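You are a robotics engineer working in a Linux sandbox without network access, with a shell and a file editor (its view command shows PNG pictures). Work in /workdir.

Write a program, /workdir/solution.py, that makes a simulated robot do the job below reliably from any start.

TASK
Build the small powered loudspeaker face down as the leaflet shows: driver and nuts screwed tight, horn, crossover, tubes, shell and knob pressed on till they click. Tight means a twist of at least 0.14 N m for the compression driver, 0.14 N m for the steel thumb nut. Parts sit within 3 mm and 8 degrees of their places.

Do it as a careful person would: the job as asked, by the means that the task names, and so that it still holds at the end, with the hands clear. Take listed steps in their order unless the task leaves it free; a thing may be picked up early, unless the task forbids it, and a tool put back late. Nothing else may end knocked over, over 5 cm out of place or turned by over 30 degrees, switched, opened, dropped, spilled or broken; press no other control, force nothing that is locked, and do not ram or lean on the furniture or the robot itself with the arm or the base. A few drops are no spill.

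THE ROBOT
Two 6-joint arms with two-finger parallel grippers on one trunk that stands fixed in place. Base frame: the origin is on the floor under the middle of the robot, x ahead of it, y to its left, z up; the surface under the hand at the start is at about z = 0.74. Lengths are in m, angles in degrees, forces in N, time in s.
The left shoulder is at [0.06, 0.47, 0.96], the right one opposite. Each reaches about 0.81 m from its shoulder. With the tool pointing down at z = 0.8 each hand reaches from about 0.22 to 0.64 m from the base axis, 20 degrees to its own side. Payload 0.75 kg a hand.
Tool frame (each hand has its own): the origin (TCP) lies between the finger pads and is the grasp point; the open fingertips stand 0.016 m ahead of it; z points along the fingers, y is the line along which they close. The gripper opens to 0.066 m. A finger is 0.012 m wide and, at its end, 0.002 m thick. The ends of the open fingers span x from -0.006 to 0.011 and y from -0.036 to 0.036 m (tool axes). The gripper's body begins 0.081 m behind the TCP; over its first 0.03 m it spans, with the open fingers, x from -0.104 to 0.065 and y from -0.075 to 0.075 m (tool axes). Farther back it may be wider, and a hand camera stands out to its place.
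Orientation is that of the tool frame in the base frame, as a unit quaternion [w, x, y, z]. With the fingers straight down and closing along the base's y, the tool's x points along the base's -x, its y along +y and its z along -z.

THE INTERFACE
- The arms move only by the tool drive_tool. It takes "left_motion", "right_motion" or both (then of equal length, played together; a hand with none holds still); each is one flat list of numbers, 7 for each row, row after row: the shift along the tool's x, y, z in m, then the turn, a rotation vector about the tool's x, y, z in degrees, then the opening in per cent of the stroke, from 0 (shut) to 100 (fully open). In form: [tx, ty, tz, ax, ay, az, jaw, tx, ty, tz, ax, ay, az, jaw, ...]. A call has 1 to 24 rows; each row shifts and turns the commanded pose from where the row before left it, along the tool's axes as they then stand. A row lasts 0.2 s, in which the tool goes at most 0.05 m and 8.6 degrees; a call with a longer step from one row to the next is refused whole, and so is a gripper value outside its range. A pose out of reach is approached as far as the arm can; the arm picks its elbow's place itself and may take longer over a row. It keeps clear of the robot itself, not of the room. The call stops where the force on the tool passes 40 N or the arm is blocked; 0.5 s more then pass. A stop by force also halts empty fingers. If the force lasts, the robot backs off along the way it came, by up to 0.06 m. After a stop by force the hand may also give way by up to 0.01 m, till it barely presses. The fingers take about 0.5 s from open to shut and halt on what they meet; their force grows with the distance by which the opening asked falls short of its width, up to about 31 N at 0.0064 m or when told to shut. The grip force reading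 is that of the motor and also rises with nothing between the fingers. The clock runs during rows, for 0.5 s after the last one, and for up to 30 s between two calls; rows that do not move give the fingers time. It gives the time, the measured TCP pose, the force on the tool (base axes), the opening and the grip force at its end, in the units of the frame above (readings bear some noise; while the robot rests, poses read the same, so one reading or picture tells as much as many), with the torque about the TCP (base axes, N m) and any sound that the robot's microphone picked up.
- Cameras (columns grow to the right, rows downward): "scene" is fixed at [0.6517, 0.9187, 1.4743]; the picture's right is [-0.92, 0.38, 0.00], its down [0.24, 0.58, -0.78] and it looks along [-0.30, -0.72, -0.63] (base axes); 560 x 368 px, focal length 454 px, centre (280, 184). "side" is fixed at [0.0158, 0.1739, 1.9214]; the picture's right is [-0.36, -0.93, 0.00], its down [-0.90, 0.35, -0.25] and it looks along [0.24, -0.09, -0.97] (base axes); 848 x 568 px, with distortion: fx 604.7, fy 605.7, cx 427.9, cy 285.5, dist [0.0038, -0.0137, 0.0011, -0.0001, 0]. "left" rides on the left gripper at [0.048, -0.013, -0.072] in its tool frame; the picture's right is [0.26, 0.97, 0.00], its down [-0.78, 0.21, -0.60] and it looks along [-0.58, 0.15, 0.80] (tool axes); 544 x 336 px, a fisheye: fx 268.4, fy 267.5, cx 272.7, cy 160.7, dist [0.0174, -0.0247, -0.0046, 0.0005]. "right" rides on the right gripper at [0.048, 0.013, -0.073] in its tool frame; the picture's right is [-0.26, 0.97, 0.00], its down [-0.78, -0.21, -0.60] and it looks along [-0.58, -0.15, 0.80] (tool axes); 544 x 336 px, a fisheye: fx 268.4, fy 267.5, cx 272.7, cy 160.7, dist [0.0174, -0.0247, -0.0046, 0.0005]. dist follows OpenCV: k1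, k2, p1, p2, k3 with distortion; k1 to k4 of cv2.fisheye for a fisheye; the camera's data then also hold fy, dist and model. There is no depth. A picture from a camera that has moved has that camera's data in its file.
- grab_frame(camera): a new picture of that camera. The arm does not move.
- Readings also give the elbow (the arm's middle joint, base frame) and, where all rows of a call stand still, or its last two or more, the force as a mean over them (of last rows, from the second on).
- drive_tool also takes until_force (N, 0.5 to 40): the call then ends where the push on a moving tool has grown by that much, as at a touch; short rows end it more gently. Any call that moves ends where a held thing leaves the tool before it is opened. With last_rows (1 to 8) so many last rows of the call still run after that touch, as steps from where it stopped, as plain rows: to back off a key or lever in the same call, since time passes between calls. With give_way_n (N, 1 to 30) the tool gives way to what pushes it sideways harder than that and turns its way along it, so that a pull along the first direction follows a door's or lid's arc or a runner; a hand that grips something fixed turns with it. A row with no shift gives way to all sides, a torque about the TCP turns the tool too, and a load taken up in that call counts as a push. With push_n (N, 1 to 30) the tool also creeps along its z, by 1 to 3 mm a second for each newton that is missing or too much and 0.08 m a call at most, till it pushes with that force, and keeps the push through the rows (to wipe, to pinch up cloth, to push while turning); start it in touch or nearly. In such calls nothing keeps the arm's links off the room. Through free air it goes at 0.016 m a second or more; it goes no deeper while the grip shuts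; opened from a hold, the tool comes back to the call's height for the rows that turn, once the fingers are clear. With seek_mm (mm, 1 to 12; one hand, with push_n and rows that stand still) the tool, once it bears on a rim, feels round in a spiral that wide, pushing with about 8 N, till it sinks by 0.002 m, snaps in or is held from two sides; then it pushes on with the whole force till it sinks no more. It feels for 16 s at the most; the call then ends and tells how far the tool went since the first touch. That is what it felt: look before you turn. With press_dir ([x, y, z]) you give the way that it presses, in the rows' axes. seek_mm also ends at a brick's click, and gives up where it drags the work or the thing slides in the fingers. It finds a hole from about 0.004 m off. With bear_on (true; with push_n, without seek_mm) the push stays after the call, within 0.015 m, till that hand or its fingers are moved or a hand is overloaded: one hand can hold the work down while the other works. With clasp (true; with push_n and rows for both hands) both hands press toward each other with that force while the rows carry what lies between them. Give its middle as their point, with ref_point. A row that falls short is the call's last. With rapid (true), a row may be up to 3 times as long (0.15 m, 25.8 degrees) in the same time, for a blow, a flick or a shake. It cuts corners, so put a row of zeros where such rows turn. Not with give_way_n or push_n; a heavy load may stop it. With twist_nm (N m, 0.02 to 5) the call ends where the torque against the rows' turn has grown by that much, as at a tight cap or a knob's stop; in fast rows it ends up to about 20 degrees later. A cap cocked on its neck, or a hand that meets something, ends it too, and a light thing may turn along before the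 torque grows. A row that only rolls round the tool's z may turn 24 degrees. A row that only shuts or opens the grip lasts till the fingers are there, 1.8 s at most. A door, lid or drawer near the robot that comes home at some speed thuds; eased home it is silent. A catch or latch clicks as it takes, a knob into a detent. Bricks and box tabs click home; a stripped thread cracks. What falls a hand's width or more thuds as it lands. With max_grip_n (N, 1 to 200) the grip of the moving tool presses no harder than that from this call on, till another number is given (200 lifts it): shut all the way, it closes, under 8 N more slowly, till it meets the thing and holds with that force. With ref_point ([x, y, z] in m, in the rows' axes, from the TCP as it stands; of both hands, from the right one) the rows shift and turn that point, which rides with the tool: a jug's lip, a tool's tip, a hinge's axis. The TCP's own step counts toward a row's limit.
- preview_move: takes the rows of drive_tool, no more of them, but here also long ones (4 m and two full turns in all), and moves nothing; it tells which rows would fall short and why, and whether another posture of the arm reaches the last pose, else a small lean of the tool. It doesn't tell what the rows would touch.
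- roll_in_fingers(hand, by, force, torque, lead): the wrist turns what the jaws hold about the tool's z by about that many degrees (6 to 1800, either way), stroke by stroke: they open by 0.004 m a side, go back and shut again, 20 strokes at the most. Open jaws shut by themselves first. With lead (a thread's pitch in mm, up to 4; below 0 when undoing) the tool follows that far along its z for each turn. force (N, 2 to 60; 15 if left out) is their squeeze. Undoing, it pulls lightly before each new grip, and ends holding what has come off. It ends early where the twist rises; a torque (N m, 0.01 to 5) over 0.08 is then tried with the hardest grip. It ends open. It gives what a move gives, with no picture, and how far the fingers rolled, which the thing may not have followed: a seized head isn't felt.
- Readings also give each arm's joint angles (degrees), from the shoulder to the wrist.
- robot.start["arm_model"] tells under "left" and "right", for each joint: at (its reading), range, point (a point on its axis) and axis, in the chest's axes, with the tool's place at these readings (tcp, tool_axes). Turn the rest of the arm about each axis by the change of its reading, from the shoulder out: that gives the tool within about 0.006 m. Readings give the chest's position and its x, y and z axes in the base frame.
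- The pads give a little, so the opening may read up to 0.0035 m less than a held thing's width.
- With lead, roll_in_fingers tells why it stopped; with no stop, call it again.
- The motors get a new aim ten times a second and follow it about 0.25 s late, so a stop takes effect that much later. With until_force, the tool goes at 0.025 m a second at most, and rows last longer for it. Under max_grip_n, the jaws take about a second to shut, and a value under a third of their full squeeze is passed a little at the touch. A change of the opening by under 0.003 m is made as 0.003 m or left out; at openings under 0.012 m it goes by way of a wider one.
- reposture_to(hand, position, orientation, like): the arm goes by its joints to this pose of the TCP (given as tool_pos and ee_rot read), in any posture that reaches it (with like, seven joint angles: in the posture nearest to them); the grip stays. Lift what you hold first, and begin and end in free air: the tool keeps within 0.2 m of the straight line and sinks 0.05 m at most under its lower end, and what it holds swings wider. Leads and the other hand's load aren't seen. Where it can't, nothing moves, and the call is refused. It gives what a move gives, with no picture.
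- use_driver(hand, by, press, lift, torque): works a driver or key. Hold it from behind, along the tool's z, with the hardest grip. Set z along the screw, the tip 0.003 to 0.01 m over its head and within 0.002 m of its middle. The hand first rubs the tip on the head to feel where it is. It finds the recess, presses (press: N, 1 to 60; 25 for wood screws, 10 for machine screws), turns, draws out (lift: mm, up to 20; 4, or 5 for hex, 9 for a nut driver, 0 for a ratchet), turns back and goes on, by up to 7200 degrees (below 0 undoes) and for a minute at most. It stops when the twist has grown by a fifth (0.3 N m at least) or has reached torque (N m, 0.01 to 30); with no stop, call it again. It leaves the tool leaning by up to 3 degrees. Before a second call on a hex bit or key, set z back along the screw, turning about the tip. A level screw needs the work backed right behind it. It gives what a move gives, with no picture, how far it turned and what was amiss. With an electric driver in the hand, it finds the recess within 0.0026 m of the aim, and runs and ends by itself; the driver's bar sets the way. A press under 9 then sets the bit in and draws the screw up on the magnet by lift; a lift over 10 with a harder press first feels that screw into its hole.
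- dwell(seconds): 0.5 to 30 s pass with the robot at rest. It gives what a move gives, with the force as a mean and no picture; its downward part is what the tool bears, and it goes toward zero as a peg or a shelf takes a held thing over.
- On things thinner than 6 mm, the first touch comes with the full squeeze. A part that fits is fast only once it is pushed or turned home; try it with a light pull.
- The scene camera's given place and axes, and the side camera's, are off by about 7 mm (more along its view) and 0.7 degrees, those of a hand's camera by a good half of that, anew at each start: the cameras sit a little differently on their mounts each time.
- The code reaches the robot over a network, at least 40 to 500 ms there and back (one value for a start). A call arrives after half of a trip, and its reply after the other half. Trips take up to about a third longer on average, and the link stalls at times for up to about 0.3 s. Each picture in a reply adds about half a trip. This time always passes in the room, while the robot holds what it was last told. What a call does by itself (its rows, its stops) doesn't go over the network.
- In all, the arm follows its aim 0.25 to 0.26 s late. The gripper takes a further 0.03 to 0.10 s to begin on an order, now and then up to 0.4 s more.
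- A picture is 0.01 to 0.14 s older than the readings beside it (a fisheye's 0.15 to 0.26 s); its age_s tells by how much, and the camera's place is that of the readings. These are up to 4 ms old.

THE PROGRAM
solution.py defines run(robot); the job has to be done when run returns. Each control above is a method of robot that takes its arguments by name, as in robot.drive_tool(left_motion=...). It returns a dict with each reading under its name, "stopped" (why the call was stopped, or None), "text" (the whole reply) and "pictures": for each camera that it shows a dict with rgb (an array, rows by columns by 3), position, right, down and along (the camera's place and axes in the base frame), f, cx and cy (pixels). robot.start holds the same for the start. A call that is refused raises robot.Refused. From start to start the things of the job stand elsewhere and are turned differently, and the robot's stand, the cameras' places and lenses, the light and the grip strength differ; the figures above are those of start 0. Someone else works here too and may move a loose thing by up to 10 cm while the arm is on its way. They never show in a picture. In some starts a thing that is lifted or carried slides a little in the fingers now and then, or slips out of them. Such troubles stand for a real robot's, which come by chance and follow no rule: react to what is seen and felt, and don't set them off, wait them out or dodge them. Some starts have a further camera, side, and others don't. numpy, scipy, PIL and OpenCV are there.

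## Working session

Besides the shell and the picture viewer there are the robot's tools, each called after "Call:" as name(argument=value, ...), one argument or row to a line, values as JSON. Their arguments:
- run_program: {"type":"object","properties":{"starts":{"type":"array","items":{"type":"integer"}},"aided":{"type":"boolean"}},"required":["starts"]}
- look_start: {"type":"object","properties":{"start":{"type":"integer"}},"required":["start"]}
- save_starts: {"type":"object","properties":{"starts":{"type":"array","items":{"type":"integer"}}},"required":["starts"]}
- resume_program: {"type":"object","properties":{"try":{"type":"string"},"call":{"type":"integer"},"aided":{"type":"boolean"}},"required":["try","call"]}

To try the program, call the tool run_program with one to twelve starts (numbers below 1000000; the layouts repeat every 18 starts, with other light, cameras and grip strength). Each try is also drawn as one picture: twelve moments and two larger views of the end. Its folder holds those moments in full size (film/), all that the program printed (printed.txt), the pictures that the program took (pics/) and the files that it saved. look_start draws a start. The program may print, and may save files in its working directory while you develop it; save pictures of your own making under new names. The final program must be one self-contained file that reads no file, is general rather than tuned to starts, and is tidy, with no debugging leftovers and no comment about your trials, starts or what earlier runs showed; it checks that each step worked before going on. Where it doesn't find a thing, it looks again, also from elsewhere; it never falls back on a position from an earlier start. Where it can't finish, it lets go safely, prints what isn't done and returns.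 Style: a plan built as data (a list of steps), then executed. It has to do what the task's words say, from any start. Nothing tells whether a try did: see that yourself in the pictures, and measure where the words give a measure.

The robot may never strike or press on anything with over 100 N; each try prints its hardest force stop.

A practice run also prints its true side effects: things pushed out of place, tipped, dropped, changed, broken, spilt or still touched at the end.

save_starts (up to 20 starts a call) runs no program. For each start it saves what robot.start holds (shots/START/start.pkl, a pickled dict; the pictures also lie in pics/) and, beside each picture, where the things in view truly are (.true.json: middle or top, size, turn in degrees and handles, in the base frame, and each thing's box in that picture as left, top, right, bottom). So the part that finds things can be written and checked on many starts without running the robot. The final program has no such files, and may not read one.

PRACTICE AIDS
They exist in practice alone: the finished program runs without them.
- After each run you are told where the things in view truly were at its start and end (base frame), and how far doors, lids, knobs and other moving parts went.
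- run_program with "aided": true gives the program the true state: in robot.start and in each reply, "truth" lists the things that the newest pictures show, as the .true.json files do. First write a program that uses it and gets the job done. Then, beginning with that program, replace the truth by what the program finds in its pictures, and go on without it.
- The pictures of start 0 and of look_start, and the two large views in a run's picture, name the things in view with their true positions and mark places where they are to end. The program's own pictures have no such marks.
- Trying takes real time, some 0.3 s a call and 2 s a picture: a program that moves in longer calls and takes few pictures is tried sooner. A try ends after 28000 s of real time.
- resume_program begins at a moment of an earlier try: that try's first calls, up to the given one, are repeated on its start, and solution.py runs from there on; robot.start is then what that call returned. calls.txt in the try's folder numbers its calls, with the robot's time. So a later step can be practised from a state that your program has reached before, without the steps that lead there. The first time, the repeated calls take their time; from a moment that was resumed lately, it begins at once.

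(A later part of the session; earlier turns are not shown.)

```bash
cd /workdir && cp -r src old/src_ctx9a && ls && wc -l src/* && ls tries 2>/dev/null | tail -20
```

```text
dev
old
pics
runs
shots
solution.py
src
start0
view
    84 src/a_geometry.py
   151 src/b_shapes.py
    83 src/c_parts.py
   251 src/d_vision.py
   101 src/e_kinematics.py
    83 src/f_belief.py
   219 src/g_arm.py
   123 src/h_eyes.py
    80 src/i_room.py
   163 src/ia_survey.py
   439 src/j_planner.py
    55 src/k_plan.py
   263 src/l_mover.py
   434 src/m_worker.py
  2529 total
```

```bash
cd /workdir && cat src/m_worker.py
```

```text
# ---------------------------------------------------------------- moving parts

SWEPT = Shape().box("wood", 0, 0, 300, 220, 0, 5)
AFTER_SLIDING = spread_of((6, 6, 0.2), (0.1, 0.1, 4))


def ghosts_of(steps, baffle):
    return [(SHAPES[step.kind], baffle @ step.nominal()) for step in steps]


class Porter(Scout):
    """Takes things, carries them over the table and slides them."""

    def __init__(self, robot):
        super().__init__(robot)
        self.focus, self.doubted = np.array([0.4, 0, TABLE]), set()

    def check(self, arm, thing):
        """Looks, and gives up if the thing is not where it should be; twice in a row it is not doubted."""
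        shown = self.eyes.look(arm).shows(thing.root())
        if 0 <= shown < POOR_MATCH and thing not in self.doubted:
            self.doubted.add(thing)
            raise Trouble(f"the {thing.kind} is not where it was")

    def reach_for(self, arm, thing, grip_of, opening):
        """Brings the open fingers round a thing, looking on the way."""
        self.focus = thing.pose()[:3, 3]
        arm.aim_jaws(opening)
        self.travel(arm, backed(grip_of(), 0.07))
        self.check(arm, thing)
        self.go(arm, backed(grip_of(), 0.03), stride=0.02)
        self.check(arm, thing)
        self.go(arm, backed(grip_of(), 0.012), grip_of(), stride=0.012)
        arm.settle(grip_of(), 1.5 * MM, 2)
        self.doubted.discard(thing)

    def take(self, leg):
        arm, thing, handling = leg.arm, leg.thing, leg.handling
        thing.anchor = thing.anchor @ leg.twin
        self.reach_for(arm, thing, lambda: thing.pose() @ leg.grip, handling.opening())
        arm.grip(0)
        if abs(arm.opening - handling.width * MM) > 6 * MM:
            raise Trouble(f"the fingers did not close on the {thing.kind}")
        pad = np.array([2.5, 0, handling.depth]) * MM
        anchor = inverse(leg.grip)
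        anchor[:3, 3] += (apply(inverse(arm.pose()) @ thing.pose() @ leg.grip, pad) - pad) * (1, 0, 1)
        thing.put(arm, anchor, spread_of((1, 0.5, 1), (1.2, 1.5, 1.2)), pad)
        arm.hold(thing, handling.mass)

    @staticmethod
    def hover(arm, goal, height):
        return lifted(goal, height) @ inverse(arm.held.local())

    @staticmethod
    def let_go(arm, parent, anchor, spread):
        arm.held.put(parent, anchor, spread)
        arm.hold(None)
        arm.grip(arm.opening + 13 * MM)

    def withdraw(self, arm):
        self.go(arm, arm.kinematics.within(backed(arm.pose(), 0.045)), stride=0.015)
        return self.eyes.look(arm)

    def lay(self, arm, goal):
        self.travel(arm, self.hover(arm, goal, 0.03))
        self.eyes.look(arm)
        self.go(arm, self.hover(arm, goal, 4 * MM), stride=0.012)
        arm.press(2)
        self.let_go(arm, None, pose((*arm.held.pose()[:2, 3], goal[2, 3]), goal[:3, :3]), ON_TABLE)
        self.withdraw(arm)

    def carry(self, leg):
        self.take(leg)
        self.rise(leg.arm, 0.03)
        self.eyes.look(leg.arm)
        if not leg.last:
            self.lay(leg.arm, leg.goal)

    def drag(self, leg):
        self.take(leg)
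        self.go(leg.arm, leg.goal @ leg.grip, stride=0.008)
        self.let_go(leg.arm, None, pose((*leg.thing.pose()[:2, 3], leg.goal[2, 3]), leg.goal[:3, :3]), AFTER_SLIDING)
        self.focus = leg.goal[:3, 3]
        if self.withdraw(leg.arm).shows(leg.thing) < GOOD_MATCH:
            self.take_stock(self.focus)

    def put_aside(self, thing, step, baffle, ghosts):
        leg = self.planner.route(thing, baffle @ step.nominal(), step.rise * MM, ghosts)
        if leg:
            self.carry(leg)
        return bool(leg)

    def clear_way(self, steps, cramped):
        """Chooses where the baffle is to go and puts aside what is in its way; gives the shift to that place."""
        baffle, stuck = self.part("baffle"), [cramped]
        while True:
            goal, in_way = self.planner.station(baffle, steps, stuck, cramped)
            shift = np.r_[(goal - baffle.pose())[:2, 3], wrap(yaw_of(goal) - yaw_of(baffle.pose()))]
            swept = [(SWEPT, place) for place in slid(baffle.pose(), np.outer(np.linspace(0, 1, 5), shift))]
            uses = {thing: step for step, (thing, _) in self.planner.share_out(steps, goal).items()}
            for thing in sorted(in_way, key=lambda t: -t.shape.size):
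                step = uses.get(thing)
                earlier = steps[:steps.index(step)] if step else []
                if not step or not self.put_aside(thing, step, goal, swept + ghosts_of(earlier, goal)):
                    stuck.append(thing)
                    break
            else:
                return shift

    def restation(self, steps, cramped=None):
        """Slides the baffle, in stages if need be, to where the arms can do all that is left."""
        for _ in range(3):
            shift = self.clear_way(steps, cramped)
            if norm(shift[:2]) < 0.005 and abs(shift[2]) < 5:
                return
            for share in (1, 0.7, 0.4):
                leg = self.planner.tow(self.baffle, slid(self.baffle.pose(), share * shift[None])[0])
                if leg:
                    break
            else:
                raise Trouble("the baffle is out of reach")
            self.drag(leg)
            if share == 1:
                return

    def make_ready(self, steps):
        """Moves those later parts that could not be brought any more once this step is done."""
        baffle = self.baffle.pose()
        ghosts, later = ghosts_of(steps[:1], baffle), [step for step in steps[1:] if HANDLING[step.kind].mass < 0.1]
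        for step, (thing, cost) in self.planner.share_out(later, baffle, ghosts).items():
            if cost > 10:
                self.put_aside(thing, step, baffle, ghosts)

    def unblock(self, thing, steps):
        """Makes a way for a part that cannot be brought as things stand."""
        step, baffle = steps[0], self.baffle.pose()
        site = (baffle @ step.nominal())[None]
        if all(np.isinf(self.planner.holds(arm, thing.handling, site, step.rise * MM)).all() for arm in self.arms):
            return self.restation(steps)
        takes = self.planner.takes(thing, thing.handling, self.room.relief(thing))
        if any(cost.min() < 8 for cost, _ in takes.values()):
            return self.restation(steps, thing)
        leg = self.planner.slide(thing)
        if leg:
            return self.drag(leg)
        others = [(norm((other.pose() - thing.pose())[:2, 3]) - other.shape.size / 2, later, other)
                  for later, (other, _) in self.planner.share_out(steps, baffle).items() if other is not thing]
        around = [(SWEPT, flat_pose(*thing.pose()[:2, 3], TABLE))]
        for distance, later, other in sorted(others, key=lambda entry: entry[0]):
            if distance < 0.08 and self.put_aside(other, later, baffle, around):
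                return None
        if gap_to(self.baffle, baffle[None], apply(thing.pose(), outline_of(thing)))[0] > 0.06:
            raise Trouble(f"there is no way to bring the {thing.kind}")
        return self.restation(steps, thing)


# ---------------------------------------------------------------- joining parts

SEATED = spread_of(0.4, 0.4)
PUSHES = (8, 5, 4, 4, 4, 3, 3)
TRIES, PROOFS = 8, 3


@dataclass
class Progress:
    """How far a part has been screwed: degrees turned, short strokes yet to make, and how many of them met a stop."""
    turned: float = 0.0
    careful: int = 0
    proofs: int = 0


def misfit(thing, goal):
    """How far the underside of a part is from a goal, sideways and upward."""
    points = np.zeros((1, 3)) if thing.handling.turns == ROUND else outline_of(thing) * 0.7
    away = apply(thing.pose(), points) - apply(goal, points)
    return np.linalg.norm(away[:, :2], axis=1).max(), away[:, 2].mean()


class Fitter(Porter):
    """Carries out the steps of the plan."""

    def __init__(self, robot):
        super().__init__(robot)
        self.placed, self.sites, self.progress, self.done, self.clicks_before = {}, {}, {}, [], 0

    def clicks(self):
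        return sum(arm.clicks for arm in self.arms)

    def align(self, arm, base, site, rise):
        """Brings the held part just over its site."""
        if norm((arm.held.pose() - base.pose() @ site)[:2, 3]) > 0.015:
            self.travel(arm, self.hover(arm, base.pose() @ site, rise + 0.03))
            self.check(arm, base)
        for attempt in range(4):
            self.go(arm, self.hover(arm, base.pose() @ site, rise + 0.012), stride=0.012)
            self.check(arm, arm.held)
            self.go(arm, self.hover(arm, base.pose() @ site, rise + 0.002), stride=0.005)
            self.eyes.look(arm)
            log('  aligned?', rel(base.pose() @ site, arm.held.pose()))
            if misfit(arm.held, base.pose() @ site)[0] < (1.1 + 0.3 * attempt) * MM:
                break

    def push(self, arm):
        """Bears down harder and harder till there is a click or the fingers slide."""
        clicks, height = self.clicks(), None
        for force in PUSHES:
            reply = arm.bear_down(force)
            height = height or arm.pose()[2, 3]
            log('  pushed', arm.pushing, round(1e3 * (arm.pose()[2, 3] - height), 1))
            if self.clicks() > clicks or reply["stopped"] or arm.pose()[2, 3] < height - 4.5 * MM:
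                break
        arm.ease()

    def seat(self, arm, step, site):
        """Lowers the held part on to its site and lets go of it there."""
        base, thing, stays = self.part(step.base), arm.held, step.thread.length * MM if step.thread else 0
        for _ in range(4):
            self.align(arm, base, site, step.rise * MM)
            self.go(arm, self.hover(arm, base.pose() @ site, max((step.rise - 8) * MM, stays)), stride=0.003)
            arm.bear_down(2)
            self.baffle.may_slide(1.5, 0.7)
            thing.loosen(0.7, 3)
            self.eyes.look(arm)
            arm.ease()
            log('  entered?', rel(base.pose() @ site, thing.pose()))
            sideways, height = misfit(thing, base.pose() @ site)
            if height < (step.rise - 3) * MM and sideways < 7 * MM:
                break
            self.rise(arm, 0.012, 0.004)
            self.baffle.may_slide(1.5, 0.7)
            self.eyes.look(arm)
        else:
            raise Trouble(f"the {step.kind} does not go in")
        self.go(arm, self.hover(arm, base.pose() @ site, stays), stride=0.003)
        if step.click and step.click.in_grip:
            self.push(arm)
        else:
            arm.bear_down(3)
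            arm.ease()
        self.baffle.may_slide(1.5, 0.7)
        self.placed[step], self.sites[step], self.progress[step] = thing, site, Progress()
        self.let_go(arm, base, lifted(site, stays), spread_of((1, 1, 2), (1.5, 1.5, 1)))
        self.withdraw(arm)

    def bring(self, steps):
        step = steps[0]
        if step.kind == "shell":
            self.make_ready(steps)
        alike = [later for later in steps if later.kind == step.kind]
        share = self.planner.share_out(alike, self.part("baffle").pose())
        if step not in share:
            raise Trouble(f"a {step.kind} is missing")
        thing = share[step][0]
        for _ in range(6):
            base = self.part(step.base).pose()
            if thing not in self.things:
                raise Trouble(f"the {step.kind} is not to be seen")
            leg = self.planner.route(thing, base @ step.local(), step.rise * MM)
            if not leg:
                self.unblock(thing, steps)
                continue
            self.carry(leg)
            if leg.last:
                self.focus = leg.goal[:3, 3]
                return self.seat(leg.arm, step, inverse(base) @ leg.goal)
        raise Trouble(f"the {step.kind} does not get to its site")

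    def inspect(self, step, lowest, highest):
        """Makes sure that a part is on its site, within these heights; if it is not, it counts as loose again."""
        thing = self.placed[step]
        self.focus = thing.pose()[:3, 3]
        pictures = [arm.picture for arm in self.arms if arm.picture.fresh]
        for _ in range(3):
            shown = max((picture.shows(thing, alone=True) for picture in pictures), default=-1)
            sideways, height = misfit(thing, thing.parent.pose() @ self.sites[step])
            log('  inspect', round(shown, 2), rel(thing.parent.pose() @ self.sites[step], thing.pose()))
            if shown > 0.4 and sideways < 3 * MM and lowest * MM < height < highest * MM:
                return
            thing.loosen(2, 2)
            pictures += self.view(self.focus, 0.18, unlike=pictures)
        self.take_back(step)
        raise Trouble(f"the {step.kind} is not on its site")

    def take_back(self, step):
        thing = self.placed.pop(step)
        thing.put(None, thing.pose(), spread_of(2, 3))

    def press_on(self, step):
        """Presses a part that stands on its site with the fingertips till it clicks."""
        thing, clicks = self.placed[step], self.clicks()
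        for point in step.click.points:
            point = apply(thing.pose(), np.array(point) * MM)
            tool, cost, arm = min(((*self.planner.poke(arm, point, step.click.rim * MM), arm) for arm in self.arms),
                                  key=lambda option: option[1])
            if np.isfinite(cost) and self.clicks() == clicks:
                tool = inverse(thing.pose()) @ tool
                arm.aim_jaws(0)
                self.travel(arm, lifted(thing.pose() @ tool, 0.03))
                self.eyes.look(arm)
                self.go(arm, lifted(thing.pose() @ tool, 8 * MM), stride=0.01)
                self.go(arm, thing.pose() @ tool, stride=0.004)
                self.push(arm)
                self.baffle.may_slide(1.5, 0.7)
                self.rise(arm, 0.04)
                arm.grip(STROKE)
                self.eyes.look(arm)

    def regrip(self, arm, thing, grip_of, force):
        """Shuts the fingers on an upright round part again; if it has got away, they come from above."""
        self.baffle.may_slide(1, 0.5)
        self.eyes.look(arm)
        if norm((arm.pose() - grip_of())[:2, 3]) > 4.5 * MM:
            self.rise(arm, 0.03, 0.008)
            self.reach_for(arm, thing, grip_of, arm.opening)
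        arm.settle(grip_of(), 1.2 * MM, 3)
        arm.grip(0, force)
        if abs(arm.opening - thing.handling.width * MM) > 5 * MM:
            raise Trouble(f"the fingers did not close on the {thing.kind}")

    def screw(self, step):
        """Turns a part down in quick strokes with a light grip, then tight in short ones with the full grip."""
        thing, thread, progress = self.placed[step], step.thread, self.progress[step]
        arm, yaw, span = self.planner.stroke(thing)
        if span < 50:
            self.restation(PLAN[PLAN.index(step):])
            raise Trouble(f"the hand has no room to turn the {thing.kind}")
        opening = thing.handling.opening(TURNING_SPARE)
        self.reach_for(arm, thing, lambda: upright_grip(thing, yaw), opening)
        while True:
            if progress.turned > 360 * thread.turns + 900:
                self.progress[step] = Progress()
                raise Trouble(f"the {thing.kind} does not get tight")
            if progress.careful:
                self.regrip(arm, thing, lambda: upright_grip(thing, yaw) @ pose((-2.5 * MM, 0, 0)), 200)
                reply, rolled = arm.roll(24, 2, twist_nm=1.5 * thread.twist)
                tight = "torque" in (reply["stopped"] or "") or reply[arm.hand + "_moment"][2] > 1.35 * thread.twist
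                progress.proofs += tight
                progress.careful = 4 if tight else progress.careful - 1
            else:
                self.regrip(arm, thing, lambda: upright_grip(thing, yaw), 17)
                reply, rolled = arm.roll(span, 16, twist_nm=0.09)
                seated = reply["stopped"] or progress.turned + rolled > 360 * thread.turns + 250
                progress.careful, progress.proofs = 4 * bool(seated), 0
            progress.turned += rolled
            sunk = min(rolled / 360 / thread.turns * thread.length * MM, thing.local()[2, 3] - step.site[2] * MM)
            thing.anchor = lifted(thing.anchor, -sunk)
            thing.loosen((0, 0, 0.5), 0)
            log('  rolled', round(rolled), progress, rel(self.sites[step], thing.local()))
            arm.grip(opening)
            if progress.proofs == PROOFS:
                return self.withdraw(arm)
            arm.roll(-rolled, 23, rest=2)

    def fit(self, steps):
        """Does the first of the steps, or what is left of it."""
        step = steps[0]
        if step not in self.placed:
            self.clicks_before = self.clicks()
            self.bring(steps)
        thing = self.placed[step]
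        if step.thread and self.progress[step].proofs < PROOFS:
            if self.progress[step].turned < 360:
                self.inspect(step, -2, step.thread.length + 3)
            self.screw(step)
        if step.click and self.clicks() == self.clicks_before:
            self.inspect(step, -2, 4)
            self.press_on(step)
            if self.clicks() == self.clicks_before:
                self.take_back(step)
                if thing.handling.length:
                    thing.anchor = thing.anchor @ thing.handling.ends[1]
                    thing.handling = replace(thing.handling, keyed=True)
                raise Trouble(f"the {step.kind} does not click")
        if not step.click and not step.thread:
            self.inspect(step, -2, 2)
        thing.put(thing.parent, self.sites[step], SEATED)
        self.done.append(step)

    def release(self):
        """Gets both hands empty and up in the air."""
        for arm in self.arms:
            arm.ease()
            if arm.has_lost():
                thing = arm.held
                self.focus = np.r_[thing.pose()[:2, 3], TABLE]
                thing.put(None, thing.pose(), ON_TABLE)
                arm.hold(None)
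                self.strike_off(thing)
            elif arm.held and not arm.load:
                self.let_go(arm, None, arm.held.pose(), AFTER_SLIDING)
            elif arm.held:
                self.rise(arm, 0.03)
                self.eyes.look(arm)
                self.lay(arm, self.planner.set_down(arm))
                self.focus = np.r_[arm.pose()[:2, 3], TABLE]
            if arm.pose()[2, 3] < 0.92:
                if arm.jaw == 0:
                    arm.grip(arm.opening + 13 * MM)
                self.go(arm, arm.kinematics.within(backed(arm.pose(), 0.03)), stride=0.015)
                self.rise(arm, max(0.92 - arm.pose()[2, 3], 0.01), 0.03)

    def persist(self, action, steps):
        """Tries an action till it works, taking stock after each failure."""
        for attempt in range(TRIES):
            try:
                if attempt:
                    self.release()
                    self.take_stock(self.focus)
                    self.baffle.may_slide(5, 2)
                    self.sight_baffle((0.32, 0.27))
                return action(steps)
            except (Trouble, self.eyes.robot.Refused, np.linalg.LinAlgError) as trouble:
                print(f"{steps[0].name}: {trouble}")
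                log('TROUBLE', steps[0].name, trouble)
        raise Trouble(f"the {steps[0].name} could not be fitted")


def run(robot):
    fitter = Fitter(robot)
    try:
        fitter.take_over()
        fitter.persist(fitter.restation, PLAN)
        for index in range(len(PLAN)):
            fitter.persist(fitter.fit, PLAN[index:])
    except Exception as trouble:
        print(f"Giving up: {trouble}")
    try:
        fitter.release()
        for arm in fitter.arms:
            fitter.park(arm)
    except Exception as trouble:
        print(f"The hands could not be cleared: {trouble}")
    left = [step.name for step in PLAN if step not in fitter.done]
    print("Not done: " + ", ".join(left) if left else "The loudspeaker is built.")
```

```bash
cd /workdir && cat src/l_mover.py
```

```text
# ---------------------------------------------------------------- getting about

ON_TABLE = spread_of((2, 2, 0.2), (0.1, 0.1, 2))
JUST_FOUND = spread_of((3, 3, 0.2), (0.1, 0.1, 3))
CONVINCING, FURTHEST, SMALL = 1.1, 0.78, 0.07
FLOORS = (0, 0.02, 0.093, 0.115)
SURVEY = ((0.55, 0.05), (0.3, 0.03), (0.3, 0.28), (0.36, 0.52), (0.58, 0.55), (0.58, 0.3))


class Mover:
    """Moves the hands through the room, one at a time, and looks with them."""

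    def __init__(self, robot):
        self.belief, self.things = Belief(), []
        self.arms = [Arm(robot, self.belief, hand) for hand in ("left", "right")]
        self.room = Room(self.things)
        self.eyes, self.planner = Eyes(robot, self.belief, self.room), Planner(self.arms, self.room)

    def go(self, arm, *tools, stride=0.04):
        reply = arm.move(*tools, stride=stride, rest=2)
        if arm.has_lost():
            raise Trouble(f"the {arm.held.kind} slipped out of the fingers")
        if reply["stopped"]:
            raise Trouble(f"the arm was stopped: {reply['stopped']}")
        if arm.is_wound():
            arm.unwind(self.home(arm))
            raise Trouble("the forearm rolled over")

    def rise(self, arm, height, stride=0.015):
        self.go(arm, arm.kinematics.within(lifted(arm.pose(), height)), stride=stride)

    def fly(self, arm, tool):
        """Goes up, over and down to a pose, as low as the things on the way allow."""
        cloud, relief = hand_cloud(arm, max(arm.opening, arm.jaw / 100 * STROKE)), self.room.relief(arm.held)
        if arm.held:
            cloud = np.vstack([cloud, apply(arm.held.local(), arm.held.shape.skin(10 * MM))])
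        ends = arm.pose(), tool
        for height in min(end[2, 3] for end in ends) + np.arange(0, 0.36, 0.015):
            above = [arm.kinematics.within(lifted(end, max(height - end[2, 3], 0))) for end in ends]
            start = arm.joints_for(above[0])
            way = [arm.pose(q=q) for q in (start, *arm.path_to(above[1], start, 0.02))]
            if relief.clearance(way, cloud, 20 * MM).min() > 18 * MM:
                corners = [corner for corner, end in zip(above, ends) if corner[2, 3] > end[2, 3] + 2 * MM]
                return self.go(arm, *corners, tool)
        raise Trouble("there is no free way for the hand")

    @staticmethod
    def home(arm):
        return pose(arm.kinematics.shoulder + (0.27, -0.03 * arm.side, 0.08), DOWN)

    def park(self, arm):
        if arm.miss(self.home(arm))[0] > 0.06:
            self.fly(arm, self.home(arm))

    def travel(self, arm, tool):
        for other in self.arms:
            if other is not arm:
                self.park(other)
        self.fly(arm, tool)

    def view(self, point, distance, arms=None, unlike=()):
        """Looks at a point with the arm that is best placed for it, otherwise than in some earlier pictures."""
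        lines = [unit(point - picture.pose[:3, 3]) for picture in unlike]
        options = [(*self.planner.viewpoint(arm, point, distance, lines), arm) for arm in arms or self.arms]
        tool, cost, arm = min(options, key=lambda option: option[1])
        if not np.isfinite(cost):
            return []
        arm.aim_jaws(STROKE)
        self.travel(arm, tool)
        return [self.eyes.look(arm)]

    def view_round(self, point, distances, arms=None):
        pictures = []
        for distance in distances:
            pictures += self.view(point, distance, arms, pictures)
        return pictures

    def scan(self, distance, shift=0.0):
        return [picture for arm in self.arms for x, y in SURVEY
                for picture in self.view(np.array([x + shift, arm.side * (y + shift), TABLE]), distance, [arm])]


# ---------------------------------------------------------------- keeping track

def rests_of(thing, fallen):
    """The ways in which a thing may rest, each with its distinct yaws."""
    handling = thing.handling
    rests = [(np.eye(4), [0] if handling.turns == ROUND else range(0, 360 // handling.turns, 5))]
    if handling.length or handling.turns == ROUND and fallen:
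        rests.append((resting(thing.shape, 90), range(0, 180 if handling.length else 360, 12)))
    if handling.turns == ROUND and fallen and not handling.length:
        rests.append((resting(thing.shape, 180), [0]))
    return rests


def is_as_before(thing, place):
    """Whether a place is turned about as the thing was when last seen, if it has been."""
    change = thing.pose()[:3, :3].T @ place[:3, :3]
    return thing.pose()[2, 3] > 0.5 and change[2, 2] > 0.7 and (thing.handling.turns > 1 or change[0, 0] > 0.5)


def best_match(thing, pictures):
    """How well the two best pictures show a thing; -1 if none has it in view."""
    shown = sorted(picture.shows(thing) for picture in pictures if picture.shows(thing) >= 0)
    return max(np.mean(shown[-2:]), shown[-1] - 0.1) if shown else -1.0


class Scout(Mover):
    """Finds the parts, and finds them again when they are not where they were."""

    def __init__(self, robot):
        super().__init__(robot)
        self.missing = [Thing(self.belief, kind, HANDLING[kind]) for kind in ("baffle", *(step.kind for step in PLAN))]
        self.baffle, self.start = self.missing[0], robot.start

    def part(self, kind):
        for thing in self.things:
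            if thing.kind == kind:
                return thing
        raise Trouble(f"the {kind} is not to be seen")

    def strike_off(self, root):
        for thing in [thing for thing in self.things if thing.root() is root]:
            self.things.remove(thing)
            self.missing.append(thing)

    def enter(self, root, place, spread):
        root.put(None, place, spread)
        root.handling = HANDLING[root.kind]
        for thing in [thing for thing in self.missing if thing.root() is root]:
            self.missing.remove(thing)
            self.things.append(thing)
        log('found', root.kind, fmt(place))

    def find_baffle(self, pictures):
        """Finds the baffle in single pictures, which needs no good knowledge of the arms."""
        bodies, rest = [(self.baffle.shape, np.eye(4))], (np.eye(4), range(0, 360, 9))
        guesses = [(*guess, picture) for picture in pictures
                   for guess in Survey([picture], []).guesses(bodies, rest)[:1]]
        guesses.sort(key=lambda guess: -guess[0])
        before = self.belief.state()
        for _, place, first in guesses[:4]:
            self.enter(self.baffle, place, spread_of((30, 30, 0.2), (0.1, 0.1, 6)))
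            best = sorted((guess[2] for guess in guesses), key=lambda picture: picture is not first)
            self.eyes.review(best)
            if all(any(p.arm is arm and p.shows(self.baffle) > GOOD_MATCH for p in best) for arm in self.arms):
                self.eyes.review([picture for picture in pictures if picture not in best])
                return
            self.strike_off(self.baffle)
            self.belief.restore(before)

    def candidates(self, survey, root, fallen, count):
        """Poses in which the survey shows a missing thing, the most convincing first."""
        bodies = [(t.shape, inverse(root.pose()) @ t.pose()) for t in self.missing if t.root() is root]
        heights, guesses = Relief([(thing.shape, thing.pose()) for thing in self.things]).heights, []
        floors = cv2.morphologyEx(heights, cv2.MORPH_CLOSE, disc(0.012))[cells_of(PLOTS)] - TABLE
        area = self.room.open_top()[cells_of(PLOTS)] if fallen and root.shape.size < SMALL else PLOTS[..., 0] < FURTHEST
        nearby = np.linalg.norm(PLOTS - root.pose()[:2, 3], axis=-1) < 0.13
        for floor in FLOORS if fallen and root.shape.size < 0.3 else (0,):
            allowed = (np.abs(floors - floor) < (0.008 if root.shape.size < 0.1 else 0.03)) & area
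            allowed &= nearby | (floor < 0.05)
            for rest in rests_of(root, fallen) if allowed.sum() > 50 else ():
                guesses += survey.guesses(bodies, rest, floor, allowed)
        guesses.sort(key=lambda guess: -guess[0])
        results = []
        for _, place in [guess for guess in guesses[:count + 3] if guess[0] > 0.75 * guesses[0][0]]:
            support, place = survey.confirm(bodies, place)
            for yaw in (0, 180)[:1 + (root.handling.turns == 1)] if support > 0.25 else ():
                support, twin = survey.confirm(bodies, place @ flat_pose(0, 0, 0, yaw))
                results.append((support + survey.score(bodies, twin) + 0.12 * is_as_before(root, twin), twin))
                log('  candidate', root.kind, round(results[-1][0] - support, 2), round(support, 2), fmt(twin))
        return [place for merit, place in sorted(results, key=lambda result: -result[0]) if merit > CONVINCING]

    def find_missing(self, pictures, fallen=False, least=0.0):
        """Looks in some pictures for the missing things that have at least some size."""
        roots = sorted((t for t in self.missing if not t.parent and t.shape.size > least), key=lambda t: -t.shape.size)
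        survey = Survey(pictures, self.things) if roots else None
        for kind in dict.fromkeys(root.kind for root in roots):
            wanted, taken = [root for root in roots if root.kind == kind], []
            for place in self.candidates(survey, wanted[0], fallen, len(wanted)):
                corners = apply(place, SHAPES[kind].corners)
                if wanted and all(norm(corners.mean(0) - other) > 0.02 for other in taken):
                    taken.append(corners.mean(0))
                    on_table = corners[:, 2].min() < TABLE + 0.01
                    self.enter(wanted.pop(), place, JUST_FOUND if on_table else spread_of(3, 6))

    def look_over(self, thing):
        size = thing.shape.size
        return self.view_round(apply(thing.pose(), thing.shape.corners.mean(0)), (0.21 + size / 4, 0.19 + size / 4))

    def make_out(self, thing, pictures):
        """Makes out from close pictures how a thing that may have fallen has come to rest."""
        corners = apply(thing.pose(), thing.shape.corners)
        if thing.handling.turns == ROUND and not thing.handling.length:
            foot = (*(corners.min(0) + corners.max(0))[:2] / 2, corners[:, 2].min())
            places = [flat_pose(*foot, yaw) @ rest for rest, yaws in rests_of(thing, True) for yaw in yaws[::2]]
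            merits = [sum(self.eyes.surplus(picture, thing, place) for picture in pictures)
                      for place in (*places, thing.pose())]
            log('  rests', thing.kind, np.round(merits))
            if max(merits) > merits[-1] + 3:
                thing.put(None, places[np.argmax(merits)], spread_of((3, 3, 1), (1, 1, 10)))
                self.eyes.review(pictures)
        elif thing is not self.baffle and 0 <= best_match(thing, pictures) < GOOD_MATCH:
            thing.loosen(5, 6)
            self.eyes.review(pictures)

    def weed(self, pictures):
        """Strikes off the things that the pictures should show and do not; in doubt it adds closer ones."""
        for root in [thing for thing in self.things if not thing.parent]:
            match = best_match(root, pictures)
            if 0.12 < match < FAIR_MATCH:
                pictures += self.look_over(root)
                match = best_match(root, pictures)
            if 0 <= match < FAIR_MATCH:
                log('struck off', root.kind, round(match, 2))
                self.strike_off(root)

    def sight_baffle(self, distances):
        for arm in self.arms:
            self.view_round(self.part("baffle").pose()[:3, 3] + (-0.05, 0.1 * arm.side, 0), distances, [arm])

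    def take_over(self):
        """Finds the table, the parts and the errors of the arms."""
        pictures = [self.eyes.snap(arm, self.start) for arm in self.arms]
        for picture in pictures:
            self.eyes.find_seat(picture.arm, picture)
        self.eyes.review(pictures)
        for attempt, (distance, shift) in enumerate(((0.39, 0), (0.29, 0.02), (0.37, 0.05), (0.33, -0.04))):
            latest = self.scan(distance, shift)
            self.weed(latest)
            pictures += latest
            if self.baffle in self.missing:
                self.find_baffle(pictures)
            if self.baffle in self.things and self.missing:
                self.find_missing(pictures, least=SMALL)
                self.belief.relax()
                self.eyes.review(pictures)
                self.find_missing(pictures, attempt > 1)
            if self.baffle in self.things:
                Survey(pictures, self.things).chart(self.room)
            if attempt and not self.missing:
                break
        self.sight_baffle((0.24, 0.2))

    def take_stock(self, point):
        """Looks round a point, and further off if that does not show all that has moved or is missing."""
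        pictures = self.view_round(point, (0.28, 0.24, 0.22))
        for distance, shift in ((0, 0), (0.33, 0), (0.27, 0.04)):
            if distance:
                pictures += self.scan(distance, shift)
            self.weed(pictures)
            if self.missing:
                known = list(self.things)
                self.find_missing(pictures, True)
                for thing in [thing for thing in self.things if thing not in known and not thing.parent]:
                    for picture in pictures:
                        picture.seen = {t: edges for t, edges in picture.seen.items() if t.root() is not thing}
                    closer = self.look_over(thing)
                    self.make_out(thing, closer)
                    pictures += closer
                self.weed(pictures)
            if not self.missing:
                return
```

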